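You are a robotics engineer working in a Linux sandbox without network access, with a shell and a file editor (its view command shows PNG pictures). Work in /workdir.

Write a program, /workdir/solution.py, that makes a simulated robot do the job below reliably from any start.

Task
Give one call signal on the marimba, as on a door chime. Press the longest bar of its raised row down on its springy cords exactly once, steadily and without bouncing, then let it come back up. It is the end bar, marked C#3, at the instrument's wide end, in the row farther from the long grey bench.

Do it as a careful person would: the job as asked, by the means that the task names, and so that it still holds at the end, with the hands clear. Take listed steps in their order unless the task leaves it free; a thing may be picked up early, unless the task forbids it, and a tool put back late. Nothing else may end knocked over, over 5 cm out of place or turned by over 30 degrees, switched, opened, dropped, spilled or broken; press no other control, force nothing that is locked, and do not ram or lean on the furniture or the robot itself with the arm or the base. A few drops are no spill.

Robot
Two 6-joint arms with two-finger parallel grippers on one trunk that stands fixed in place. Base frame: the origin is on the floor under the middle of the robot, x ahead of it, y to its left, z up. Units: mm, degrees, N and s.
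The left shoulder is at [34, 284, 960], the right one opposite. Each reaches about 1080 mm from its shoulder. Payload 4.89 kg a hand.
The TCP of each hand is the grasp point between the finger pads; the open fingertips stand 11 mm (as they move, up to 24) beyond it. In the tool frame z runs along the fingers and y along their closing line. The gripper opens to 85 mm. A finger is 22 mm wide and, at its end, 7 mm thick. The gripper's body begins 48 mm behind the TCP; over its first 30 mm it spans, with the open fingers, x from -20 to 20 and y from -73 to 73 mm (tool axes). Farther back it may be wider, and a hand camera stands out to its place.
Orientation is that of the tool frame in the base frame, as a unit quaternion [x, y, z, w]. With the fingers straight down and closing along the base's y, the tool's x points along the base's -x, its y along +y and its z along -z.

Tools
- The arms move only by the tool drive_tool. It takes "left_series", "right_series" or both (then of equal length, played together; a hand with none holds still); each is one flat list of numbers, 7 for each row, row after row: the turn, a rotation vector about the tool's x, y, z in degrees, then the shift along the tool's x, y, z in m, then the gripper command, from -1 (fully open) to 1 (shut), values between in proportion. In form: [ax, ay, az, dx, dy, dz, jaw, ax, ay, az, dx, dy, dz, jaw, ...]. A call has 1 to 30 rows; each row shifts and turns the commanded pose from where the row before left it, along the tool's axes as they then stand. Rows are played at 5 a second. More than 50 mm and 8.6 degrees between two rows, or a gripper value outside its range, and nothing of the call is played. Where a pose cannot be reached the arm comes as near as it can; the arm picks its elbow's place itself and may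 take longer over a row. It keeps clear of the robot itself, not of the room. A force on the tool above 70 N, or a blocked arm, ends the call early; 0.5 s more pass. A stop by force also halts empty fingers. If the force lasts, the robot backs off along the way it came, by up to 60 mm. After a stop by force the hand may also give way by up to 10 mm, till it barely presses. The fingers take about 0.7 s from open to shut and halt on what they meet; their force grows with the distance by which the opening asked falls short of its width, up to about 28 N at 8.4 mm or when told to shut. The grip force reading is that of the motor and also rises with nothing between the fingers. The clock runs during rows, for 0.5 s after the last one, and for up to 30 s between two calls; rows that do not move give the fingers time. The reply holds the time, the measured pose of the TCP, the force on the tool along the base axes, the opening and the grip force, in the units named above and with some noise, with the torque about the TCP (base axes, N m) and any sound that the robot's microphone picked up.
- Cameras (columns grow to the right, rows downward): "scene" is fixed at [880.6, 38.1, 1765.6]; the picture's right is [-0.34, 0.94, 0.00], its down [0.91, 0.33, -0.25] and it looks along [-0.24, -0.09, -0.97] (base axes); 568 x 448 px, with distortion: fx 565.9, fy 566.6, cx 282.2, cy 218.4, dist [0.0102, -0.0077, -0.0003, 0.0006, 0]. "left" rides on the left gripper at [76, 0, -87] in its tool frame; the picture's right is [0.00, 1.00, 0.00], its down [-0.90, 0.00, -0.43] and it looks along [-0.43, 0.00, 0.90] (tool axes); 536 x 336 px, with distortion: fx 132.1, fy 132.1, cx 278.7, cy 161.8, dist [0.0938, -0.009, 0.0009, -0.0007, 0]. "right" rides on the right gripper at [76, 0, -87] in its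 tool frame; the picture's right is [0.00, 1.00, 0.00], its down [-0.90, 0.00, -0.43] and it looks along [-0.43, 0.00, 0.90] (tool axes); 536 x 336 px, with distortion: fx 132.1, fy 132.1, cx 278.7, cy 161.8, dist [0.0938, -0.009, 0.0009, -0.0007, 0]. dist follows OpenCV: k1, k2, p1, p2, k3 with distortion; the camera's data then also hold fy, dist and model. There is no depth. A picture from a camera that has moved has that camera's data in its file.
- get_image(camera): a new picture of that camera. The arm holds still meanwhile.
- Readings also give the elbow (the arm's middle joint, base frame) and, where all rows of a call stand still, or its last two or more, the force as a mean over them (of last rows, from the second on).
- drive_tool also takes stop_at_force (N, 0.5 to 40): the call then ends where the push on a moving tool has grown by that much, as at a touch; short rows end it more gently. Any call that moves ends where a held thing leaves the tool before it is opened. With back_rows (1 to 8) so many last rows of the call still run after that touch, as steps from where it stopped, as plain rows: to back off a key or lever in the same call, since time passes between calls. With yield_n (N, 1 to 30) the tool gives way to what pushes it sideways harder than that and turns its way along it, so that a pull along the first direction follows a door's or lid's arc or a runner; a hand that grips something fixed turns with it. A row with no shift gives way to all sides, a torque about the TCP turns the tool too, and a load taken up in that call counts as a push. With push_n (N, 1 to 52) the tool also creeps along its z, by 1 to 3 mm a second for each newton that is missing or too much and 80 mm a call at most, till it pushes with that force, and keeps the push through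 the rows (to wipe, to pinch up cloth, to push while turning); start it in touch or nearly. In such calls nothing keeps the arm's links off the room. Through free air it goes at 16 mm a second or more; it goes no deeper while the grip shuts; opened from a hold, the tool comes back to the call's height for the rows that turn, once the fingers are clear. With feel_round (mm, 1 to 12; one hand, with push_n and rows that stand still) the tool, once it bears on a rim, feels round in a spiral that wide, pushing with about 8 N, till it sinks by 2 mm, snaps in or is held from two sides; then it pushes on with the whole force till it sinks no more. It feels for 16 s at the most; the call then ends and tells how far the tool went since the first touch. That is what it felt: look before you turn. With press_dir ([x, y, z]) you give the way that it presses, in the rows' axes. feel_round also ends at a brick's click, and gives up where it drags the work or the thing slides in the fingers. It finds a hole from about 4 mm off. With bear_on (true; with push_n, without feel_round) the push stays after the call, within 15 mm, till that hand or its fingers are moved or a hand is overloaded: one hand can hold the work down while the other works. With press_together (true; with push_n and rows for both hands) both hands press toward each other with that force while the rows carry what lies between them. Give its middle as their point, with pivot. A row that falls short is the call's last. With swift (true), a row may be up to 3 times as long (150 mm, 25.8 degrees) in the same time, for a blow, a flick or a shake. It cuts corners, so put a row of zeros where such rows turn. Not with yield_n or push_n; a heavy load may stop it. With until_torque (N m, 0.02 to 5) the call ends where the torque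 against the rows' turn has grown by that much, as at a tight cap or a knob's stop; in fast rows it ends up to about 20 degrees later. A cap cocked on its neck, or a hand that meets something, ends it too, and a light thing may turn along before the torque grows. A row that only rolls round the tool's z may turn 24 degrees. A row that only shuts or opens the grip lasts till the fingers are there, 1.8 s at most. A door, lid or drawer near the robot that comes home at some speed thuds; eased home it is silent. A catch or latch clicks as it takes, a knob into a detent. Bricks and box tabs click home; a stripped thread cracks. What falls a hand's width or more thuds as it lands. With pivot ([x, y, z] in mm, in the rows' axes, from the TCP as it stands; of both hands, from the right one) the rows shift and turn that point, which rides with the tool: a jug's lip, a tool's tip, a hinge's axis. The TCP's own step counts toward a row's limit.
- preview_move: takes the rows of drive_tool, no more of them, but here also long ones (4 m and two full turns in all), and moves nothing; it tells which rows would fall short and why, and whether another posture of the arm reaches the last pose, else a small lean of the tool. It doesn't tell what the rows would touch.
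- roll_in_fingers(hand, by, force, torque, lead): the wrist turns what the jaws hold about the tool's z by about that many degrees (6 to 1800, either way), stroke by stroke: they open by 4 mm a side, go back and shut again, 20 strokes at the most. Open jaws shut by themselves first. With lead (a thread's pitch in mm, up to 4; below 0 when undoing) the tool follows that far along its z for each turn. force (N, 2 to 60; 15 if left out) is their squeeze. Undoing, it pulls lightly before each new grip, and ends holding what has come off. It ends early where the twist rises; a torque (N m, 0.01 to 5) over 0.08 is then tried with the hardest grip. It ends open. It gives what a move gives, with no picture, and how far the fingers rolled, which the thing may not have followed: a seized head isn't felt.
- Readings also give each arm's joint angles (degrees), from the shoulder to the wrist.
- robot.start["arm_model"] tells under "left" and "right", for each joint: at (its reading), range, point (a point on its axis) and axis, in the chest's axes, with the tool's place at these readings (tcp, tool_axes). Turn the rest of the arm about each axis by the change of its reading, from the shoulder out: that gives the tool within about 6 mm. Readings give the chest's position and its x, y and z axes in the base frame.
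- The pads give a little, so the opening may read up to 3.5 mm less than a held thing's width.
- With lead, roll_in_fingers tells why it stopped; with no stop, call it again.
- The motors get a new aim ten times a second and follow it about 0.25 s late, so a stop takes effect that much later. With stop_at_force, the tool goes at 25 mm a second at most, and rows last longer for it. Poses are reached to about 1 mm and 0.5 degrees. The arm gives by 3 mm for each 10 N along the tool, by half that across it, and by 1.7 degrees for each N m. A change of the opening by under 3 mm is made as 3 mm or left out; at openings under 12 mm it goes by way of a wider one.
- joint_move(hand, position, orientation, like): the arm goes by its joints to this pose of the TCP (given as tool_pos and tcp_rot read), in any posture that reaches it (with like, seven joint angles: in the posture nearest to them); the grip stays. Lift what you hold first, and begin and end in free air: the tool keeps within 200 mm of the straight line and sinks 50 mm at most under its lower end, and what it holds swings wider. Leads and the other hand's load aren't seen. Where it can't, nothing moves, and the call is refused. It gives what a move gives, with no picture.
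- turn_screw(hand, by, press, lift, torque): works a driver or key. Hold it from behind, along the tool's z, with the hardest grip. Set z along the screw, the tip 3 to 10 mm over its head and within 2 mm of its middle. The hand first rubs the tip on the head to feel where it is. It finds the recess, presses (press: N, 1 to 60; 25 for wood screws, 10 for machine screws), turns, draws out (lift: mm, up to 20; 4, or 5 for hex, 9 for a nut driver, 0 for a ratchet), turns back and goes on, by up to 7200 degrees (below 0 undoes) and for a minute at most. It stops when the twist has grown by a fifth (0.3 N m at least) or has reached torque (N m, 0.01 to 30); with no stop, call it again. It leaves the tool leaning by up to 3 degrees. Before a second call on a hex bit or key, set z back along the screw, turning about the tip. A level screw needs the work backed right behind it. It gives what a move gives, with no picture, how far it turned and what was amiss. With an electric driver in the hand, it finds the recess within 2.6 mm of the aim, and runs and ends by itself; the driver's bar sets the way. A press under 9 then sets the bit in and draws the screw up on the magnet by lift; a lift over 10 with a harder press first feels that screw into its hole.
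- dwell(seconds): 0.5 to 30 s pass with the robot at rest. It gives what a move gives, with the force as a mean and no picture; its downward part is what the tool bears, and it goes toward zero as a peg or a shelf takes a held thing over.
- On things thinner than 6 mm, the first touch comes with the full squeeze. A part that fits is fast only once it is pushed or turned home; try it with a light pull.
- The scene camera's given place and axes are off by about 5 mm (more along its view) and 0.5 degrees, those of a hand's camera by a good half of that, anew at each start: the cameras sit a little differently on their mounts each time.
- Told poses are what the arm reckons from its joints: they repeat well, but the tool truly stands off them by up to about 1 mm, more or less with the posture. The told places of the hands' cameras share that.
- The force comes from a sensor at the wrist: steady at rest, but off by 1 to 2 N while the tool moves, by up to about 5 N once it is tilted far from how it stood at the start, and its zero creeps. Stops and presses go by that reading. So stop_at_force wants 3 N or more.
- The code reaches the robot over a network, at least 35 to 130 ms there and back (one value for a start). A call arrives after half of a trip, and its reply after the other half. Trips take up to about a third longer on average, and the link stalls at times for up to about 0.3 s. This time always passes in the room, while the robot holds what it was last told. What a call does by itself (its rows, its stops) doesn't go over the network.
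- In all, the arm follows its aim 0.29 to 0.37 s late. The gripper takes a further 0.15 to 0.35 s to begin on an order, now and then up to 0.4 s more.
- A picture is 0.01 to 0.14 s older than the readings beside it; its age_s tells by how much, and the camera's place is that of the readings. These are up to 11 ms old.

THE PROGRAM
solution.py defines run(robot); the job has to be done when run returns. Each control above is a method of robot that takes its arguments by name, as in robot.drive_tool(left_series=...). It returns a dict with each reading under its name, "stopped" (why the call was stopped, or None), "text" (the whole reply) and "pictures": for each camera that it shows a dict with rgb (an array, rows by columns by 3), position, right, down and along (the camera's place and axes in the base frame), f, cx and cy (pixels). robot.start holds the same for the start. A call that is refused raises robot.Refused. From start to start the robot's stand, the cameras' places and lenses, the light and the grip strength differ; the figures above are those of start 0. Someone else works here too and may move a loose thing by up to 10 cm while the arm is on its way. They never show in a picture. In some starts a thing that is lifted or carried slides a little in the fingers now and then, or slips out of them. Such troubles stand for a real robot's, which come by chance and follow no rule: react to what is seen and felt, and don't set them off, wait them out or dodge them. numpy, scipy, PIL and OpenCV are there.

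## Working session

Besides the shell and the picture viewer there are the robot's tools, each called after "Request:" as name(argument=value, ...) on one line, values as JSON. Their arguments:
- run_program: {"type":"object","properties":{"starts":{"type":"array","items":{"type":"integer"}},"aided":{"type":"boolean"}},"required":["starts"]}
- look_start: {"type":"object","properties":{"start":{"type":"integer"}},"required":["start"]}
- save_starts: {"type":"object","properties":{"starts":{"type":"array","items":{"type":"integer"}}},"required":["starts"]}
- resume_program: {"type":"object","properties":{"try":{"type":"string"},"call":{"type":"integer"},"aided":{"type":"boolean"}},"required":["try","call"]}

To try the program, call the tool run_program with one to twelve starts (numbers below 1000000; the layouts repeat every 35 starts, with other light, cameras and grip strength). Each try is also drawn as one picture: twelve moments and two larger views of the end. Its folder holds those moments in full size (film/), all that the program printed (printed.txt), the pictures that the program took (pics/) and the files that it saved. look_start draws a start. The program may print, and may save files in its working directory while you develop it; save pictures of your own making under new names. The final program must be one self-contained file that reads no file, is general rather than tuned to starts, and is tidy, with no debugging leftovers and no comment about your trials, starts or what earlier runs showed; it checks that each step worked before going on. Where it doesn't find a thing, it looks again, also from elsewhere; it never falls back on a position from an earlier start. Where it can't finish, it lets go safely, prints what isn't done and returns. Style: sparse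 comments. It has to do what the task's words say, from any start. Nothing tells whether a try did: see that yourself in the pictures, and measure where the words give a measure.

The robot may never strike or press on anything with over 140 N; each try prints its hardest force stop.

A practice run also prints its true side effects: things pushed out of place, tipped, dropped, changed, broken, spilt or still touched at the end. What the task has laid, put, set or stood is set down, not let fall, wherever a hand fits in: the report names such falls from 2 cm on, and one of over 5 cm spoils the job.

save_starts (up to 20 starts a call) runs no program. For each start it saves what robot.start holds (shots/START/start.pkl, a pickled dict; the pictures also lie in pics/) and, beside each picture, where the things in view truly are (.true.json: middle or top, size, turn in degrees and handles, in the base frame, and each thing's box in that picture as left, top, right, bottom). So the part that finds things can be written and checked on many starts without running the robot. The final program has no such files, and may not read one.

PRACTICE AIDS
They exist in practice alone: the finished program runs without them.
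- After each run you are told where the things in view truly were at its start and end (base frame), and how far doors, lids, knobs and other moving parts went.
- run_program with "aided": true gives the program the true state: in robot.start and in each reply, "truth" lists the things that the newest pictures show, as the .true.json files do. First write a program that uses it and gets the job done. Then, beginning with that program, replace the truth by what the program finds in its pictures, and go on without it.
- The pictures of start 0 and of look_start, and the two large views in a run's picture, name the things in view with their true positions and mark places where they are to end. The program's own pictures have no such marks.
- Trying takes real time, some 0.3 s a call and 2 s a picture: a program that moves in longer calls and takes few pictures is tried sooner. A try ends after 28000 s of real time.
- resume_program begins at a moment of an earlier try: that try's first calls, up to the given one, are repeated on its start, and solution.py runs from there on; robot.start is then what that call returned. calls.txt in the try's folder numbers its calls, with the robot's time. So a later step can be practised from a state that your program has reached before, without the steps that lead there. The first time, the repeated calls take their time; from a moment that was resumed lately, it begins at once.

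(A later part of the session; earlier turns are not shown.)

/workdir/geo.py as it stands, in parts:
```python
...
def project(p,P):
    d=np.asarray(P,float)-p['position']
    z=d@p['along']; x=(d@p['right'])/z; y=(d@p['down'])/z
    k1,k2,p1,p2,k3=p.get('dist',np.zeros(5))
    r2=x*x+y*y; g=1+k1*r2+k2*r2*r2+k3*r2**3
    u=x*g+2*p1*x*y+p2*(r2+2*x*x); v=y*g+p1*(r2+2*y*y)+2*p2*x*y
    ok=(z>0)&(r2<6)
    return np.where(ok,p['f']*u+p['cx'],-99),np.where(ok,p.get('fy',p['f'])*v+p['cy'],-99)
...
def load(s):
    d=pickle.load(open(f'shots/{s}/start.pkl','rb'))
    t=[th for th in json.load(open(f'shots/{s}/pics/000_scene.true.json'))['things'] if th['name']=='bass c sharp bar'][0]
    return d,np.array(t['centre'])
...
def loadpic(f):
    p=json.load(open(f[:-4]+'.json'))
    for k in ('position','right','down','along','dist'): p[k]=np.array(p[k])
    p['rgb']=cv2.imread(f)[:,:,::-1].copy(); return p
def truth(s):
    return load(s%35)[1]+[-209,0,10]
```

View /workdir/pics/r.png

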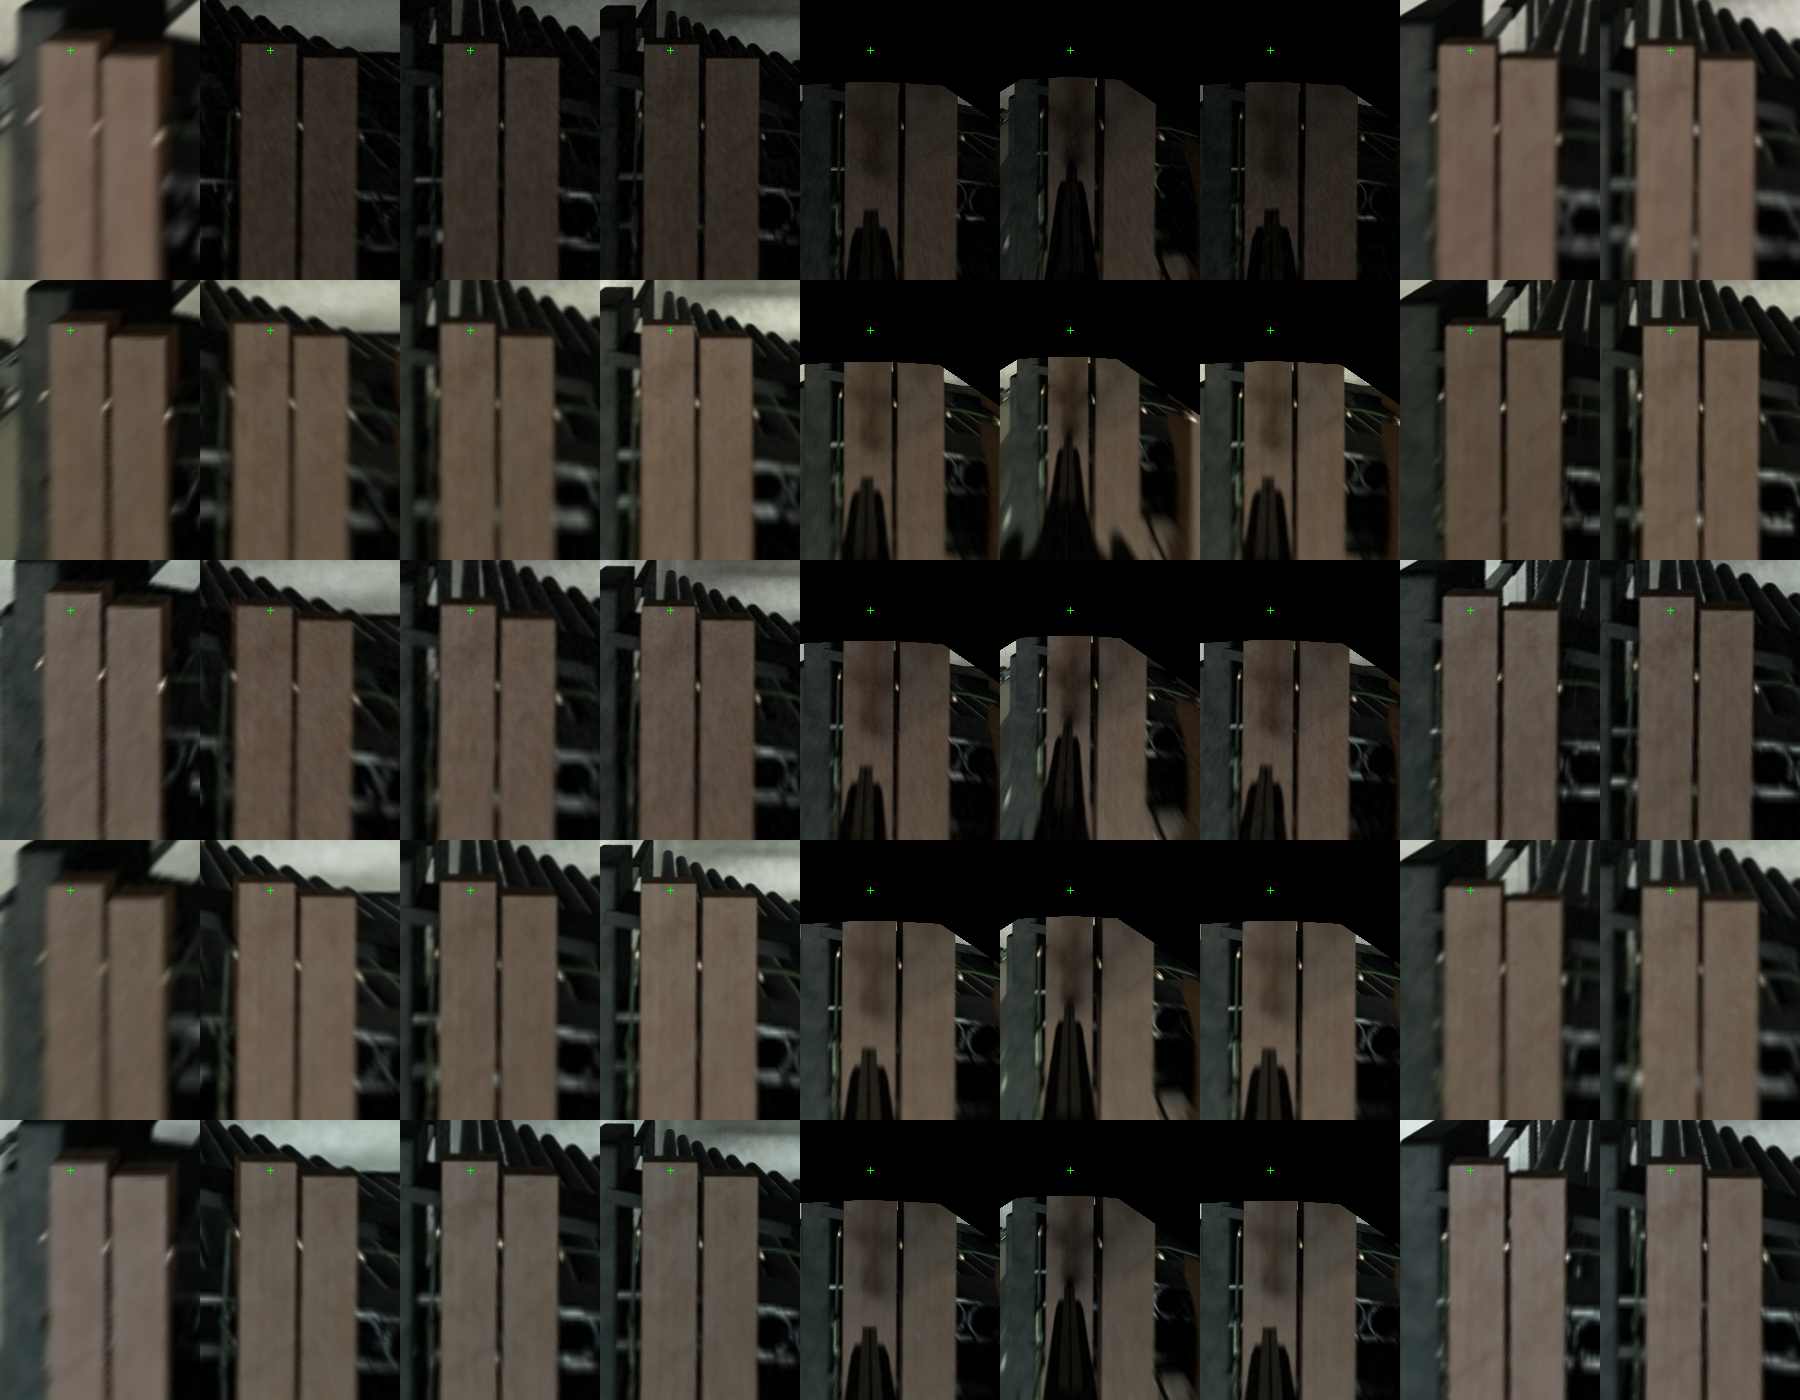

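```bash
cd /workdir; cp solution.py collect.py; cat > solution.py <<'E'
"""Press the longest bar of the marimba's raised row once and let it come back up."""
from collections import namedtuple

import cv2
import numpy as np
from scipy import ndimage
from scipy.spatial.transform import Rotation

AHEAD = np.array([1.0, 0.0, 0.0])
UP = np.array([0.0, 0.0, 1.0])
FINGERS_DOWN = Rotation.from_quat([0, 1, 0, 0])
SIDE = {"left": 1.0, "right": -1.0}

PLAYING_HEIGHT = 860.0   # mm; scales the first look only, the real height is triangulated
LEAN = 35.0              # degrees; upright fingers do not reach past the near cord
TIP_DROP = 23.0          # mm from the TCP down to the shut, leaning fingertips
PRESS_SPOTS = (140.0, 120.0, 100.0)   # mm from the bar's near end, between its cords
HOVER = 16.0             # mm of air under the fingertips before they feel for the bar
TOUCH_FORCE = 1.2        # N
PRESS_FORCE = 27.0       # N; a little more than the cords take at the bar's lowest
GIVE = 0.87              # mm of stroke for each N, arm and cords together
MIN_TRAVEL = 3.0         # mm

Bar = namedtuple("Bar", "end axis width outward")
Sighting = namedtuple("Sighting", "eye bar")


class Unfinished(Exception):
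    pass


def unit(v):
    return v / np.linalg.norm(v)


def across(axis):
    return np.cross(UP, axis)


# ---------------------------------------------------------------- seeing

def project(pic, points):
    rel = points - np.asarray(pic["position"])
    depth = rel @ np.asarray(pic["along"])
    x = rel @ np.asarray(pic["right"]) / np.maximum(depth, 1e-3)
    y = rel @ np.asarray(pic["down"]) / np.maximum(depth, 1e-3)
    k1, k2, p1, p2, k3 = pic.get("dist", np.zeros(5))
    r2 = x * x + y * y
    radial = 1 + r2 * (k1 + r2 * (k2 + r2 * k3))
    u = pic["cx"] + pic["f"] * (x * radial + 2 * p1 * x * y + p2 * (r2 + 2 * x * x))
    v = pic["cy"] + pic.get("fy", pic["f"]) * (y * radial + p1 * (r2 + 2 * y * y) + 2 * p2 * x * y)
    hidden = (depth <= 0) | (r2 > 5)
    return np.where(hidden, -9, u).astype(np.float32), np.where(hidden, -9, v).astype(np.float32)


def top_view(pic, origin, axis, rows, cols):
    """The level plane through origin, rows along axis, with the floor's colour scaled to 1."""
    rgb = np.asarray(pic["rgb"], np.float32)
    grey = rgb.mean(axis=2)
    white = np.median(rgb[grey >= np.percentile(grey, 60)], axis=0)
    u, v = project(pic, origin + rows[:, None, None] * axis + cols[None, :, None] * across(axis))
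    seen = (u > 1) & (u < rgb.shape[1] - 2) & (v > 1) & (v < rgb.shape[0] - 2)
    return cv2.remap(rgb / np.maximum(white, 1), u, v, cv2.INTER_LINEAR), seen


def wood_mask(view, seen):
    """The bars' top faces: reddish, and lighter than their side faces."""
    soft = cv2.GaussianBlur(view, (0, 0), 1.2)
    redness = (soft[..., 0] - soft[..., 1]) / (soft[..., 0] + soft[..., 1] + 0.1)
    light = view[..., 0]
    reddish = ndimage.binary_opening(seen & (redness > 0.05) & (light > 0.12), np.ones((5, 5)))
    if reddish.sum() < 1000:
        return reddish
    mask = seen & (redness > 0.45 * np.median(redness[reddish])) & (light > 0.6 * np.median(light[reddish]))
    return ndimage.binary_opening(mask, np.ones((3, 3)))


def bar_direction(mask, seen):
    """The direction of the mask's long edges, pointing away from the robot."""
    soft = cv2.GaussianBlur(mask.astype(np.float32), (0, 0), 2.0)
    g_row, g_col = np.gradient(soft)
    weight = np.hypot(g_row, g_col) * ndimage.binary_erosion(seen, iterations=6)
    edge = weight > 0.02
    if edge.sum() < 200:
        return None
    angle = np.degrees(np.arctan2(-g_row[edge], g_col[edge])) % 180
    votes = np.histogram(angle, 180, (0, 180), weights=weight[edge])[0]
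    peak = np.argmax(ndimage.gaussian_filter1d(votes, 2.0, mode="wrap")) + 0.5
    off = (angle - peak + 90) % 180 - 90
    near = np.abs(off) < 8
    best = (peak + np.average(off[near], weights=weight[edge][near]) + 90) % 180 - 90
    return Rotation.from_euler("z", best, degrees=True).apply(AHEAD)


def edge_at(profile, places, inside, guess):
    """Where a colour profile leaves the wood's colour, near the guess."""
    sign = np.sign(guess - inside)
    outward = (places - guess) * sign
    wood = np.median(profile[(outward > -16) & (outward < -6)], axis=0)
    window = np.flatnonzero(np.abs(outward) <= 7)[::int(sign)]
    change = np.linalg.norm(profile[window] - wood, axis=1)
    half = 0.5 * change.max()
    i = int(np.argmax(change > half))
    if i == 0 or half < 0.06 * np.linalg.norm(wood):
        return None
    return float(np.interp(half, change[i - 1:i + 1], places[window[i - 1:i + 1]]))


def fit_outline(pic, bar):
    """Sharpens a rough bar by its near end and two stretches of its long edges."""
    rows, cols = np.arange(-20, 150, 0.5), np.arange(-60, 60, 0.5)
    view, seen = top_view(pic, bar.end, bar.axis, rows, cols)
    middles, widths, stations = [], [], (40.0, 120.0)
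    for station in stations:
        band = (np.abs(rows - station) < 25) & seen[:, np.abs(cols) < bar.width / 2 + 5].all(axis=1)
        if band.sum() < 20:
            return None
        profile = np.median(view[band], axis=0)
        edges = [edge_at(profile, cols, 0.0, s * bar.width / 2) for s in (-1, 1)]
        if None in edges:
            return None
        middles.append(np.mean(edges))
        widths.append(edges[1] - edges[0])
    start = edge_at(np.median(view[:, np.abs(cols) < 0.3 * bar.width], axis=1), rows, 20.0, 0.0)
    if start is None or abs(widths[0] - widths[1]) > 5:
        return None
    slope, offset = np.polyfit(stations, middles, 1)
    side = across(bar.axis)
    return Bar(bar.end + start * bar.axis + offset * side, unit(bar.axis + slope * side),
               float(np.mean(widths)), bar.outward)


def find_bar(pic, centre, radius):
    """The longest raised bar as it shows on the level plane through centre, or None.

    It sticks out farthest toward the robot, with nothing on its outer side
    and one slightly shorter bar, then a gap, on its inner side."""
    step = 2.0
    grid = np.arange(-radius, radius, step)
    view, seen = top_view(pic, centre, AHEAD, grid, grid)
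    axis = bar_direction(wood_mask(view, seen), seen)
    if axis is None:
        return None
    view, seen = top_view(pic, centre, axis, grid, grid)
    mask = ndimage.binary_opening(wood_mask(view, seen), np.ones((25, 9)))
    first = np.where(mask.any(axis=0), grid[mask.argmax(axis=0)], np.inf)
    for col in np.argsort(first)[:200:5]:
        front = first[col]
        if not np.isfinite(front):
            break
        runs = ndimage.label(np.abs(first - front) < 7)[0]
        run = grid[runs == runs[col]]
        middle, width = run.mean(), len(run) * step
        before = seen[np.abs(grid - front + 8).argmin(), np.abs(grid - middle) < width / 2]
        if not 42 < width < 72 or not before.all():
            continue
        for outward in (-1.0, 1.0):
            outer, farther, neighbour, gap = (
                first[np.abs(grid - middle - outward * k * width).argmin()] - front
                for k in (1.1, 2.2, -1.15, -2.25))
            if min(outer, farther, gap) > 120 and 5 < neighbour < 30:
                end = centre + np.median(first[runs == runs[col]]) * axis + middle * across(axis)
                return fit_outline(pic, Bar(end, axis, width, outward))
    return None


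def sight(pic, centre, radius):
    bar = find_bar(pic, centre, radius)
    return bar and Sighting(np.asarray(pic["position"], float), bar)


def at_height(sighting, height):
    eye, bar = sighting
    scale = (height - eye[2]) / (bar.end[2] - eye[2])
    return bar._replace(end=eye + scale * (bar.end - eye), width=scale * bar.width)


def triangulate(a, b):
    """The bar at the height where two sightings agree best, and how far they then differ."""
    heights = np.arange(PLAYING_HEIGHT - 200, PLAYING_HEIGHT + 130, 0.25)
    misses = [np.linalg.norm(at_height(a, h).end - at_height(b, h).end) for h in heights]
    return at_height(b, heights[np.argmin(misses)]), min(misses)
E
cat > t1.py <<'E'
import glob,sys,time,pickle
from geo import *
import solution as S
errs=[]
for f in sorted(glob.glob('shots/*/start.pkl'),key=lambda f:int(f.split('/')[1])):
    s=int(f.split('/')[1]); d,c=load(s); P=c+[-216,0,10]
    t=time.time()
    g=S.sight(d['pictures']['scene'],np.array([850,0,860.]),500)
    if g is None: print(s,'NONE'); continue
    b=S.at_height(g,872); e=b.end-P
    errs.append([*e[:2],np.degrees(np.arctan2(b.axis[1],b.axis[0])),b.width,b.outward,time.time()-t])
    if np.abs(e).max()>20: print(s,errs[-1])
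errs=np.array(errs); np.set_printoptions(precision=2,suppress=True)
print(len(errs),errs.mean(0),errs.std(0),errs.min(0),errs.max(0),sep='\n')
E
cat > t2.py <<'E'
import glob,sys
from geo import *
import solution as S
np.set_printoptions(precision=1,suppress=True)
for d in sorted(glob.glob('runs/007_*')):
    s=int(d.split('start')[1]); P=truth(s)+[-7,0,0]; fs=sorted(glob.glob(d+'/pics/*.png'))[3:]
    G=[S.sight(loadpic(fs[i]),P+[60,20,-10],260) for i in (0,1,2,3,7,8)]
    print(s,[None if g is None else round(float(S.at_height(g,872).width),1) for g in G],end=' ')
    for i,j in ((1,2),(1,3),(2,3),(4,5)):
        if G[i] and G[j]:
            b,m=S.triangulate(G[i],G[j]); print(b.end-P,round(m,1),end=' | ')
    print()
E
python3 t1.py; python3 t2.py
```

```text
35
[ 5.88 -0.8   0.12 56.75 -1.    0.13]
[4.8  4.81 0.81 0.75 0.   0.01]
[ -3.18 -14.31  -1.51  55.63  -1.     0.12]
[19.45  9.3   2.51 58.68 -1.    0.15]
1 [56.3, 55.7, 55.3, 54.7, 56.2, 56.3] [ 7.2  0.1 -4. ] 0.4 | [ 7.6  0.2 -4.2] 0.2 | [ 8.8  0.2 -6.2] 0.1 | [ 3.2 -1.6  0.5] 0.2 | 
11 [51.6, 54.7, 54.0, 53.0, 55.4, 55.2] [10.  -1.  -9.2] 0.0 | [ 9.9 -0.7 -9.8] 0.4 | [ 7.8 -0.6 -6. ] 0.4 | [ 5.3  0.5 -3.2] 0.5 | 
12 [55.0, 55.3, 55.1, 54.3, 54.9, 54.5] [ 4.2 -2.3 -5.5] 0.6 | [ 4.9 -1.7 -6.5] 0.6 | [ 4.6 -1.7 -6. ] 0.6 | [ 0.8  0.5 -5.5] 0.1 | 
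13 [54.5, 55.8, 54.6, 54.2, 54.7, 54.7] [ 6.8 -2.1 -7. ] 1.2 | [ 6.7 -2.2 -6.5] 1.0 | [ 7.9 -2.2 -8.5] 0.1 | [-3.2 -3.5 -5.2] 0.4 | 
17 [54.8, 56.3, 55.6, 55.3, 55.4, 55.4] [-0.3 -0.4 -2.5] 1.0 | [ 0.5 -0.2 -2.8] 0.3 | [ 3.7 -0.2 -8.5] 0.2 | [ 3.6  3.9 -3.5] 0.4 | 
20 [53.4, 54.6, 54.5, 53.7, 56.4, 56.4] [ 5.8 -3.4 -8. ] 0.3 | [ 6.6 -3.3 -8.2] 0.3 | [  9.7  -3.3 -13.8] 0.1 | [-0.7  4.2  0. ] 0.2 | 
24 [54.1, 56.6, 55.7, 55.4, 55.5, 55.4] [ 0.4 -2.  -2.5] 0.9 | [ 2.2 -1.6 -3.5] 0.3 | [  7.4  -1.5 -13. ] 0.5 | [ 7.1 -0.2 -4. ] 0.5 | 
3 [54.4, 54.7, 53.9, 52.9, 55.1, 55.3] [  8.4  -2.7 -12. ] 0.1 | [  9.1  -2.4 -12.8] 0.3 | [ 10.4  -2.4 -15. ] 0.3 | [ 4.5  0.7 -2.8] 0.5 | 
5 [53.2, 55.0, 55.0, 54.2, 54.3, 54.7] [ 5.   3.  -5.5] 0.2 | [ 6.4  3.4 -6.5] 0.5 | [  9.8   3.6 -12.5] 0.5 | [ 2.9 -0.6 -6.8] 0.8 | 
9 [54.0, 55.7, 55.2, 54.8, 55.8, 55.8] [ 2.2  0.6 -3.2] 0.6 | [ 3.4  1.2 -4.2] 0.0 | [ 6.   1.2 -9. ] 0.6 | [ 3.5 -4.2 -0.8] 1.2 | 
```

Request:
save_starts(starts=[100,101,102,103,104,105,106,107,108,109,110,111,112,113,114,115,116,117,118,119])

```text
shots/100: start.pkl, pics/000_scene.true.json, pics/000_right.true.json, pics/000_left.true.json
shots/101: start.pkl, pics/000_scene.true.json, pics/000_right.true.json, pics/000_left.true.json
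shots/102: start.pkl, pics/000_scene.true.json, pics/000_right.true.json, pics/000_left.true.json
shots/103: start.pkl, pics/000_scene.true.json, pics/000_right.true.json, pics/000_left.true.json
shots/104: start.pkl, pics/000_scene.true.json, pics/000_right.true.json, pics/000_left.true.json
shots/105: start.pkl, pics/000_scene.true.json, pics/000_right.true.json, pics/000_left.true.json
shots/106: start.pkl, pics/000_scene.true.json, pics/000_right.true.json, pics/000_left.true.json
shots/107: start.pkl, pics/000_scene.true.json, pics/000_right.true.json, pics/000_left.true.json
shots/108: start.pkl, pics/000_scene.true.json, pics/000_right.true.json, pics/000_left.true.json
shots/109: start.pkl, pics/000_scene.true.json, pics/000_right.true.json, pics/000_left.true.json
shots/110: start.pkl, pics/000_scene.true.json, pics/000_right.true.json, pics/000_left.true.json
shots/111: start.pkl, pics/000_scene.true.json, pics/000_right.true.json, pics/000_left.true.json
shots/112: start.pkl, pics/000_scene.true.json, pics/000_right.true.json, pics/000_left.true.json
shots/113: start.pkl, pics/000_scene.true.json, pics/000_right.true.json, pics/000_left.true.json
shots/114: start.pkl, pics/000_scene.true.json, pics/000_right.true.json, pics/000_left.true.json
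shots/115: start.pkl, pics/000_scene.true.json, pics/000_right.true.json, pics/000_left.true.json
shots/116: start.pkl, pics/000_scene.true.json, pics/000_right.true.json, pics/000_left.true.json
shots/117: start.pkl, pics/000_scene.true.json, pics/000_right.true.json, pics/000_left.true.json
shots/118: start.pkl, pics/000_scene.true.json, pics/000_right.true.json, pics/000_left.true.json
shots/119: start.pkl, pics/000_scene.true.json, pics/000_right.true.json, pics/000_left.true.json
```

```bash
cd /workdir; python3 - <<'E'
s=open('solution.py').read()
a=s.index('PLAYING_HEIGHT ='); b=s.index('Bar = namedtuple')
s=s[:a]+'''PLAYING_HEIGHT = 860.0   # mm; scales the first looks only, the real height is measured
LEAN = 35.0              # degrees; upright fingers do not reach past the near cord
TIP_DROP = 26.0          # mm from the TCP down to the shut, leaning fingertips
HOVER = 20.0             # mm of air under the fingertips before they feel for the bar
SLOW = 2.0               # mm a row, at and on the bar
TOUCH_FORCE = 1.2        # N
PRESS_FORCE = 27.0       # N; a little more than the cords bear at the bar's lowest
GIVE = 0.87              # mm of stroke for each N, arm and cords together
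MIN_TRAVEL = 3.0         # mm

# mm from the bar's near end: along it, toward the hand's own side, up
VIEWPOINTS = ((-40, 130, 200), (-40, 0, 200), (-100, 90, 240), (-10, 110, 170), (-100, -30, 240))
CLOSE_VIEW = (20, 0, 135)
PRESS_SPOTS = (140, 120, 100)

'''+s[b:]
s+='''

# ---------------------------------------------------------------- moving

class Arm:
    def __init__(self, robot, name):
        self.robot, self.name = robot, name
        self.jaw = -1.0
        self.take_pose(robot.start)

    def take_pose(self, reply):
        self.position = np.array(reply[f"{self.name}_tool_pos"], float)
        self.rotation = Rotation.from_quat(reply[f"{self.name}_tcp_rot"])

    def rows(self, position, rotation, step):
        turn = (self.rotation.inv() * rotation).as_rotvec(degrees=True)
        shift = position - self.position
        n = int(max(1, np.ceil(np.linalg.norm(shift) / step - 1e-6), np.ceil(np.linalg.norm(turn) / 6)))
        rows = []
        for i in range(n):
            axes = self.rotation * Rotation.from_rotvec(turn * i / n, degrees=True)
            rows.append([*(turn / n), *axes.inv().apply(shift / n / 1000), self.jaw])
        return rows

    def series(self, rows):
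        return {f"{self.name}_series": [float(x) for row in rows for x in row]}

    def reaches(self, position, rotation):
        preview = self.robot.preview_move(**self.series(self.rows(position, rotation, 500.0)))
        return "fall short" not in preview["text"]

    def move(self, position, rotation=None, step=35.0, guard=None, in_touch=False):
        """Goes straight there and settles; returns the measured height and the upward force."""
        rotation = self.rotation if rotation is None else rotation
        rows = self.rows(position, rotation, step) + [[0] * 6 + [self.jaw]] * 3
        options = {"stop_at_force": guard} if guard else {}
        for i in range(0, len(rows), 30):
            reply = self.robot.drive_tool(**self.series(rows[i:i + 30]), **options)
            if reply["stopped"]:
                self.take_pose(reply)
                raise Unfinished(f"the {self.name} hand was stopped: {reply['stopped']}")
        reached = np.array(reply[f"{self.name}_tool_pos"], float)
        if not in_touch and np.linalg.norm(reached - position) > 8:
            self.take_pose(reply)
            raise Unfinished(f"the {self.name} hand fell short of {np.round(position)}")
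        self.position, self.rotation = position, rotation
        force = reply.get(f"{self.name}_mean force") or reply[f"{self.name}_wrist_force"]
        return reached[2], force[2]

    def point_at(self, bar, offset):
        """The leaning pose at an offset from the bar's near end."""
        along, aside, up = offset
        position = bar.end + along * bar.axis + aside * SIDE[self.name] * across(bar.axis) + up * UP
        return position, leaning(bar.axis)

    def stand_aside(self, middle_y, rotation=None):
        x, y, z = self.position
        side = SIDE[self.name]
        if rotation is not None or (y - middle_y) * side < 280:
            y = side * max(side * y, side * middle_y + 300)
            self.move(np.array([min(x, 620.0), y, max(z, PLAYING_HEIGHT + 200)]), rotation)


def leaning(axis):
    heading = np.degrees(np.arctan2(axis[1], axis[0]))
    return Rotation.from_euler("yz", [-LEAN, heading], degrees=True) * FINGERS_DOWN


# ---------------------------------------------------------------- the job

def look(robot, camera, centre, radius):
    for _ in range(2):
        sighting = sight(robot.get_image(camera=camera)["pictures"][camera], centre, radius)
        if sighting:
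            return sighting
    return None


def survey(robot, arms):
    """A rough place for the bar, from the scene camera or else from a hand's."""
    centre, radius = np.array([850.0, 0.0, PLAYING_HEIGHT]), 500.0
    sighting = look(robot, "scene", centre, radius)
    for arm in arms:
        if sighting:
            break
        arm.jaw = 1.0
        arm.stand_aside(0.0, leaning(AHEAD))
        sighting = look(robot, "scene", centre, radius) or look(robot, arm.name, centre, radius)
    if not sighting:
        raise Unfinished("no camera shows the end bar of the raised row")
    return sighting.bar


def measure(robot, arm, rough):
    """The bar's true place, from two agreeing views of the hand's camera."""
    sightings = []
    for offset in VIEWPOINTS:
        arm.move(*arm.point_at(rough, offset))
        new = look(robot, arm.name, rough.end + 60 * rough.axis, 280.0)
        if not new:
            continue
        for old in reversed(sightings):
            if abs((new.eye - old.eye) @ across(rough.axis)) > 80:
                bar, miss = triangulate(old, new)
                if miss < 5:
                    return bar
        sightings.append(new)
    raise Unfinished(f"the {arm.name} hand's camera did not find the bar")


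def feel_for_bar(arm, spot):
    """Lowers the fingertips till they rest on the bar; returns their height, the force and its zero."""
    arm.move(spot + (HOVER + 25) * UP)
    _, zero = arm.move(spot + HOVER * UP, step=4.0, guard=6.0)
    while arm.position[2] > spot[2] - HOVER:
        height, force = arm.move(arm.position - SLOW * UP, in_touch=True)
        if force - zero > TOUCH_FORCE:
            return height, force - zero, zero
    raise Unfinished("the fingertips did not meet the bar where it was seen")


def rest_on_bar(robot, arm, rough):
    """Finds the bar and rests the fingertips on it; returns a close sighting of it and the touch."""
    arm.jaw = 1.0
    bar = measure(robot, arm, rough)
    arm.move(*arm.point_at(bar, CLOSE_VIEW))
    close = look(robot, arm.name, bar.end, 200.0)
    if not close or np.linalg.norm(close.bar.end - bar.end) > 8:
        raise Unfinished("a closer look did not confirm the bar")
    for along in PRESS_SPOTS:
        spot, rotation = arm.point_at(close.bar, (along, 0, TIP_DROP))
        if all(arm.reaches(spot + up * UP, rotation) for up in (HOVER + 25, -HOVER - 25)):
            arm.move(arm.point_at(close.bar, (along / 2, 0, 100))[0], rotation)
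            return close.bar, feel_for_bar(arm, spot)
    raise Unfinished(f"the {arm.name} hand does not reach the bar")


def press(arm, touch_height, force, zero):
    """One stroke down, only ever deeper, then slowly up again."""
    clear = arm.position + 10 * UP
    for _ in range(3):
        stroke = (PRESS_FORCE - force) * GIVE
        height, reading = arm.move(arm.position - stroke * UP, step=SLOW, guard=40.0, in_touch=True)
        force = reading - zero
        if force > PRESS_FORCE - 4:
            break
    _, reading = arm.move(clear, step=SLOW)
    if force <= PRESS_FORCE - 4 or touch_height - height < MIN_TRAVEL:
        raise Unfinished(f"the bar sank by only {touch_height - height:.1f} mm under {force:.0f} N")
    if reading - zero > 3:
        raise Unfinished("the fingertips did not come free of the bar")
    return touch_height - height, force


def check_risen(robot, arm, bar):
    """Seen from the same place as before, a bar that stayed down would show shifted."""
    arm.move(arm.position + 50 * UP)
    arm.move(*arm.point_at(bar, CLOSE_VIEW))
    after = look(robot, arm.name, bar.end, 200.0)
    if not after or np.linalg.norm(after.bar.end - bar.end) > 1.8:
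        raise Unfinished("the bar was pressed but was not seen back at rest")


def withdraw(arm):
    """Straight up, slowly while the fingertips may still bear on something, then back."""
    try:
        if arm.position[2] < PLAYING_HEIGHT + 100:
            arm.move(arm.position + 35 * UP, step=SLOW, in_touch=True)
            arm.move(arm.position + 40 * UP)
        x, y, z = arm.position
        arm.move(np.array([min(x, 620.0), y, max(z, PLAYING_HEIGHT + 220)]))
    except (Unfinished, arm.robot.Refused) as trouble:
        print(f"While withdrawing: {trouble}.")


def get_ready(robot, arms):
    """Tries each hand in turn, the one at the row's open side first, till one rests on the bar."""
    for attempt in range(4):
        rough = survey(robot, arms)
        outside = np.sign(rough.outward * across(rough.axis)[1])
        arm, idle = sorted(arms, key=lambda a: (SIDE[a.name] == outside) == (attempt % 2 == 1))
        try:
            idle.stand_aside(rough.end[1])
            return arm, *rest_on_bar(robot, arm, rough)
        except Unfinished as trouble:
            print(f"Looking again: {trouble}.")
            withdraw(arm)
    raise Unfinished("the bar was not pressed, as neither hand found it")


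def run(robot):
    arms = [Arm(robot, name) for name in SIDE]
    used = arms
    try:
        arm, bar, touch = get_ready(robot, arms)
        used = [arm]
        travel, force = press(arm, *touch)
        check_risen(robot, arm, bar)
        print(f"Done: pressed once, by {travel:.1f} mm with {force:.0f} N, and the bar is back up.")
    except (Unfinished, robot.Refused) as trouble:
        print(f"Not done: {trouble}.")
    for arm in used:
        withdraw(arm)
'''
open('solution.py','w').write(s)
E
python3 t1.py; python3 - <<'E'
import sys; sys.path.insert(0,'/workdir')
import os; os.chdir('/workdir')
import glob
from geo import *
import solution as S
print(S.leaning(S.AHEAD).as_quat())
for d in sorted(glob.glob('runs/007_*')):
    s=int(d.split('start')[1]); P=truth(s)+[-7,0,-4]; fs=sorted(glob.glob(d+'/pics/*.png'))[3:]
    g=S.sight(loadpic(fs[0]),np.array([850,0,860.]),500)
    print(s,g and np.round(S.at_height(g,868).end-P,1))
E
```

```text
112 [np.float64(20.10648541741432), np.float64(-6.1938801241414865), np.float64(0.5846162203119102), np.float64(57.4358513534948), -1.0, 0.13025736808776855]
55
[ 5.74 -1.06  0.15 56.88 -1.    0.14]
[5.45 5.1  0.72 0.84 0.   0.01]
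[ -5.3  -14.31  -1.51  55.16  -1.     0.13]
[20.11 13.77  2.51 59.32 -1.    0.18]
[0.         0.95371695 0.         0.3007058 ]
1 [ 7.4 -6.7  0. ]
11 [3.2 1.1 0. ]
12 [-0.8  1.7  0. ]
13 [-6.2 -2.4  0. ]
17 [4.7 2.4 0. ]
20 [ 3.1 -1.2  0. ]
24 [ 4.7 -0.7  0. ]
3 [4. 1. 0.]
5 [-5.1  5.6  0. ]
9 [ 3.2 -8.5  0. ]
```

Request:
run_program(starts=[0,2,9])

```text
start 0: the program ran to its end; ended at 47 s after 29 calls; force stops 0; side effects: none; picture: runs/009_start0/film.png
truly, at the start (base frame, mm): bass c sharp bar middle [939.0, -37.0, 862.0], slid to -0.0 (shut 0.0, open 5.0); microphone wing nut middle [949.0, -595.0, 1116.0], turned to -0.0 degrees (shut 0.0, open 90.0); bass f sharp bar middle [961.0, 146.0, 862.0], slid to -0.0 (shut 0.0, open 5.0); bass g sharp bar middle [968.0, 205.0, 862.0], slid to -0.0 (shut 0.0, open 5.0)
truly, at the end (base frame, mm): bass c sharp bar middle [939.0, -37.0, 862.0], slid to -0.0 (shut 0.0, open 5.0); bass d sharp bar middle [946.0, 25.0, 862.0], slid to -0.0 (shut 0.0, open 5.0); bass f sharp bar middle [961.0, 146.0, 862.0], slid to -0.0 (shut 0.0, open 5.0)
truly, parts that move: bass c sharp bar slides from 0 (shut) to 5 (open) mm: -0 at the start, -0 to 5 on the way, -0 at the end; microphone wing nut turns from 0 (shut) to 90 (open) degrees: -0 at the start, -0 to -0 on the way, -0 at the end; bass f sharp bar slides from 0 (shut) to 5 (open) mm: -0 at the start, -0 to -0 on the way, -0 at the end; bass g sharp bar slides from 0 (shut) to 5 (open) mm: -0 at the start, -0 to -0 on the way, -0 at the end; bass d sharp bar slides from 0 (shut) to 5 (open) mm: -0 at the start, -0 to -0 on the way, -0 at the end; bass a sharp bar slides from 0 (shut) to 5 (open) mm: 0 at the start, 0 to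 0 on the way, 0 at the end; tenor c sharp bar slides from 0 (shut) to 5 (open) mm: -0 at the start, -0 to -0 on the way, -0 at the end
Done: pressed once, by 4.9 mm with 31 N, and the bar is back up.

start 2: the program ran to its end; ended at 46 s after 29 calls; force stops 0; side effects: none; picture: runs/009_start2/film.png
truly, at the start (base frame, mm): bass c sharp bar middle [989.0, 13.0, 862.0], slid to -0.0 (shut 0.0, open 5.0)
truly, at the end (base frame, mm): bass c sharp bar middle [989.0, 13.0, 862.0], slid to -0.0 (shut 0.0, open 5.0); bass d sharp bar middle [996.0, 75.0, 862.0], slid to -0.0 (shut 0.0, open 5.0)
truly, parts that move: bass c sharp bar slides from 0 (shut) to 5 (open) mm: -0 at the start, -0 to 5 on the way, -0 at the end; bass d sharp bar slides from 0 (shut) to 5 (open) mm: -0 at the start, -0 to -0 on the way, -0 at the end; bass f sharp bar slides from 0 (shut) to 5 (open) mm: -0 at the start, -0 to -0 on the way, -0 at the end; bass g sharp bar slides from 0 (shut) to 5 (open) mm: -0 at the start, -0 to -0 on the way, -0 at the end; bass a sharp bar slides from 0 (shut) to 5 (open) mm: 0 at the start, 0 to 0 on the way, 0 at the end; tenor c sharp bar slides from 0 (shut) to 5 (open) mm: -0 at the start, -0 to -0 on the way, -0 at the end
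Done: pressed once, by 4.3 mm with 27 N, and the bar is back up.

start 9: the program ran to its end; ended at 46 s after 30 calls; force stops 0; side effects: none; picture: runs/009_start9/film.png
truly, at the start (base frame, mm): bass c sharp bar middle [939.0, -37.0, 862.0], slid to -0.0 (shut 0.0, open 5.0); bass f sharp bar middle [961.0, 146.0, 862.0], slid to -0.0 (shut 0.0, open 5.0); bass g sharp bar middle [968.0, 205.0, 862.0], slid to -0.0 (shut 0.0, open 5.0); bass d sharp bar middle [946.0, 25.0, 862.0], slid to -0.0 (shut 0.0, open 5.0); bass a sharp bar middle [975.0, 262.0, 862.0], slid to 0.0 (shut 0.0, open 5.0)
truly, at the end (base frame, mm): bass c sharp bar middle [939.0, -37.0, 862.0], slid to -0.0 (shut 0.0, open 5.0); bass d sharp bar middle [946.0, 25.0, 862.0], slid to -0.0 (shut 0.0, open 5.0); bass g sharp bar middle [968.0, 205.0, 862.0], slid to -0.0 (shut 0.0, open 5.0); bass a sharp bar middle [975.0, 262.0, 862.0], slid to 0.0 (shut 0.0, open 5.0); bass f sharp bar middle [961.0, 146.0, 862.0], slid to -0.0 (shut 0.0, open 5.0); tenor c sharp bar middle [990.0, 374.0, 862.0], slid to -0.0 (shut 0.0, open 5.0)
truly, parts that move: bass c sharp bar slides from 0 (shut) to 5 (open) mm: -0 at the start, -0 to 5 on the way, -0 at the end; bass f sharp bar slides from 0 (shut) to 5 (open) mm: -0 at the start, -0 to -0 on the way, -0 at the end; bass g sharp bar slides from 0 (shut) to 5 (open) mm: -0 at the start, -0 to -0 on the way, -0 at the end; bass d sharp bar slides from 0 (shut) to 5 (open) mm: -0 at the start, -0 to -0 on the way, -0 at the end; bass a sharp bar slides from 0 (shut) to 5 (open) mm: 0 at the start, 0 to 0 on the way, 0 at the end; tenor c sharp bar slides from 0 (shut) to 5 (open) mm: -0 at the start, -0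 to -0 on the way, -0 at the end
Done: pressed once, by 4.9 mm with 29 N, and the bar is back up.
```

View /workdir/runs/009_start0/film.png

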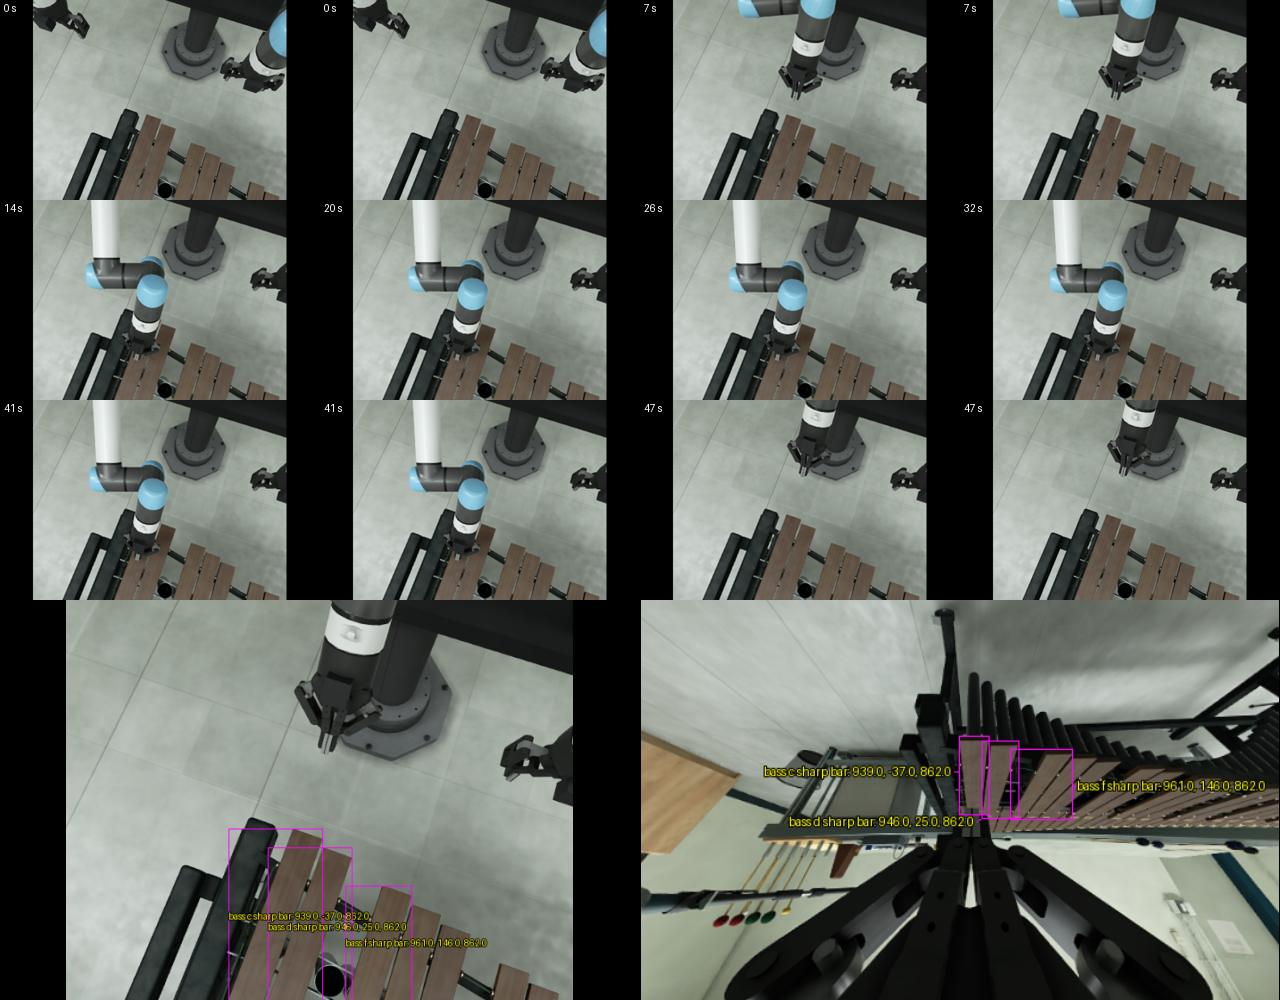

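```bash
cd /workdir; cut -c1-170 runs/009_start0/calls.txt; ls runs/009_start0/pics runs/009_start0/film
```

```text
1 0.1 s get_image
2 2.2 s drive_tool
3 4.8 s drive_tool
4 5.0 s get_image
5 7.2 s drive_tool
6 7.5 s get_image
7 9.5 s drive_tool
8 9.7 s get_image
9 9.9 s preview_move
10 10.0 s preview_move
11 11.8 s drive_tool
12 13.8 s drive_tool
13 16.5 s drive_tool
14 18.1 s drive_tool
15 19.7 s drive_tool
16 21.3 s drive_tool
17 22.8 s drive_tool
18 24.4 s drive_tool
19 26.0 s drive_tool
20 27.5 s drive_tool
21 29.1 s drive_tool
22 30.7 s drive_tool
23 32.2 s drive_tool
24 36.0 s drive_tool
25 40.8 s drive_tool
26 42.6 s drive_tool
27 44.7 s drive_tool
28 44.9 s get_image
29 47.3 s drive_tool
runs/009_start0/film:
00_0s.png
01_0s.png
02_7s.png
03_7s.png
04_14s.png
05_20s.png
06_26s.png
07_32s.png
08_41s.png
09_41s.png
10_47s.png
11_47s.png

runs/009_start0/pics:
000_left.json
000_left.png
000_right.json
000_right.png
000_scene.json
000_scene.png
001_scene.json
001_scene.png
004_right.json
004_right.png
007_right.json
007_right.png
009_right.json
009_right.png
034_right.json
034_right.png
```

```bash
cd /workdir; python3 - <<'E'
s=open('solution.py').read()
s=s.replace("step=4.0, guard=6.0","step=SLOW, guard=5.0")
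s=s.replace("""        before = seen[np.abs(grid - front + 8).argmin(), np.abs(grid - middle) < width / 2]
        if not 42 < width < 72 or not before.all():""","""        in_view = seen[np.abs(grid - front + 8).argmin(), np.abs(grid - middle) < 1.3 * width].all()
        if not (in_view and 42 < width < 72):""")
s=s.replace("def edge_at(profile, places, inside, guess):","def edge_at(profile, places, guess, sign):")
s=s.replace('''near the guess."""
    sign = np.sign(guess - inside)
''','''near the guess; sign points off the wood."""
''')
s=s.replace("[::int(sign)]","[::sign]")
s=s.replace("edge_at(profile, cols, 0.0, s * bar.width / 2)","edge_at(profile, cols, s * bar.width / 2, s)")
s=s.replace("rows, 20.0, 0.0)","rows, 0.0, -1)")
open('solution.py','w').write(s)
E
cp solution.py main_v1.py
cat > t3.py <<'E'
import glob,sys
from geo import *
import solution as S
rng=np.random.default_rng(0)
def deg(p,kind):
    p=dict(p); im=p['rgb'].astype('f4')
    if kind=='dark': im=255*(im/255)**1.3*0.45+rng.normal(0,3,im.shape)
    if kind=='bright': im=im*1.6
    if kind=='blur': im=cv2.GaussianBlur(im,(0,0),1.4)
    if kind=='noise': im=im+rng.normal(0,7,im.shape)
    if kind=='warm': im=im*[1.15,1,0.8]
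    if kind=='cold': im=im*[0.82,1,1.15]
    if kind=='desat': g=im.mean(2,keepdims=True); im=g+(im-g)*0.6
    if kind=='haze': im=im*0.7+50
    p['rgb']=np.clip(im,0,255).astype('u1'); return p
scenes=[]
for f in glob.glob('shots/*/start.pkl'):
    s=int(f.split('/')[1]); d,c=load(s); scenes.append((s,d['pictures']['scene'],c+[-213,0,6]))
hands=[]
for d in sorted(glob.glob('runs/007_*')):
    s=int(d.split('start')[1]); fs=sorted(glob.glob(d+'/pics/*.png'))[3:]
    for i in (1,2,3,7,8): hands.append(((s,i),loadpic(fs[i]),truth(s)+[-4,0,-4]))
for kind in ('none','dark','bright','blur','noise','warm','cold','desat','haze'):
    for name,L in (('scene',scenes),('hand',hands)):
        miss=[];e=[]
        for s,p,P in L:
            g=S.sight(deg(p,kind),*((np.array([850,0,860.]),500) if name=='scene' else (P+[60,0,-8],280)))
            if g is None: miss.append(s)
            else: e.append(np.abs(S.at_height(g,868).end-P)[:2])
        print(kind,name,'miss',len(miss),'/',len(L),miss[:8],'max err',np.round(np.max(e,0),1) if e else None)
E
python3 t3.py
```

```text
none scene miss 0 / 55 [] max err [15.9 14.9]
none hand miss 0 / 50 [] max err [7.4 7.1]
dark scene miss 10 / 55 [8, 25, 14, 100, 104, 111, 115, 18] max err [15.8 14.8]
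dark hand miss 9 / 50 [(11, 8), (13, 2), (13, 7), (13, 8), (20, 8), (24, 8), (9, 1), (9, 2)] max err [4.7 6.8]
bright scene miss 1 / 55 [17] max err [15.9 14.9]
bright hand miss 1 / 50 [(17, 2)] max err [7.4 7.1]
blur scene miss 10 / 55 [33, 8, 119, 109, 100, 103, 20, 110] max err [15.9 16.2]
blur hand miss 0 / 50 [] max err [7.5 8. ]
noise scene miss 0 / 55 [] max err [15.9 14.8]
noise hand miss 11 / 50 [(1, 2), (11, 2), (11, 8), (13, 2), (13, 8), (17, 2), (20, 2), (20, 8)] max err [7.4 7. ]
warm scene miss 0 / 55 [] max err [15.9 14.9]
warm hand miss 0 / 50 [] max err [7.4 7.1]
cold scene miss 0 / 55 [] max err [15.9 14.9]
cold hand miss 0 / 50 [] max err [7.4 7.1]
desat scene miss 3 / 55 [109, 32, 34] max err [15.9 14.9]
desat hand miss 10 / 50 [(1, 1), (1, 2), (1, 3), (1, 7), (1, 8), (12, 2), (12, 3), (12, 7)] max err [7.4 7.1]
haze scene miss 10 / 55 [102, 23, 8, 109, 100, 20, 110, 32] max err [15.9 14.9]
haze hand miss 12 / 50 [(1, 1), (1, 2), (1, 3), (1, 7), (12, 3), (20, 1), (20, 3), (24, 2)] max err [7.4 6.2]
```

```bash
cd /workdir; cat > t4.py <<'E'
exec(open('t3.py').read().split("for kind in")[0])
out=[]
for kind,name,key in (('dark','scene',8),('dark','scene',25),('blur','scene',33),('blur','scene',8),('haze','scene',23),('desat','scene',32),('dark','hand',(13,2)),('dark','hand',(9,1)),('noise','hand',(1,2)),('desat','hand',(1,1)),('haze','hand',(1,2)),('haze','hand',(20,1))):
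    s,p,P=[x for x in (scenes if name=='scene' else hands) if x[0]==key][0]
    p=deg(p,kind); c,r=(np.array([850,0,860.]),500) if name=='scene' else (P+[60,0,-8],280)
    grid=np.arange(-r,r,2.)
    v,seen=S.top_view(p,c,S.AHEAD,grid,grid); m=S.wood_mask(v,seen)
    i=int((P[0]-c[0]+r)/2); j=int((P[1]-c[1]+r)/2)
    sl=np.s_[i-30:i+110,j-50:j+90]
    a=np.vstack([np.clip(v[sl]*255,0,255),np.repeat(m[sl][...,None]*255,3,2)]).astype('u1')
    a=cv2.resize(a,None,fx=2,fy=2,interpolation=0); cv2.putText(a,f'{kind} {key} {S.sight(p,c,r) is not None}',(2,15),0,0.5,(255,255,0),1)
    out.append(a)
cv2.imwrite('pics/r.png',np.vstack([np.hstack(out[:6]),np.hstack(out[6:])])[:,:,::-1])
E
python3 t4.py
```

```text
(no output)
```

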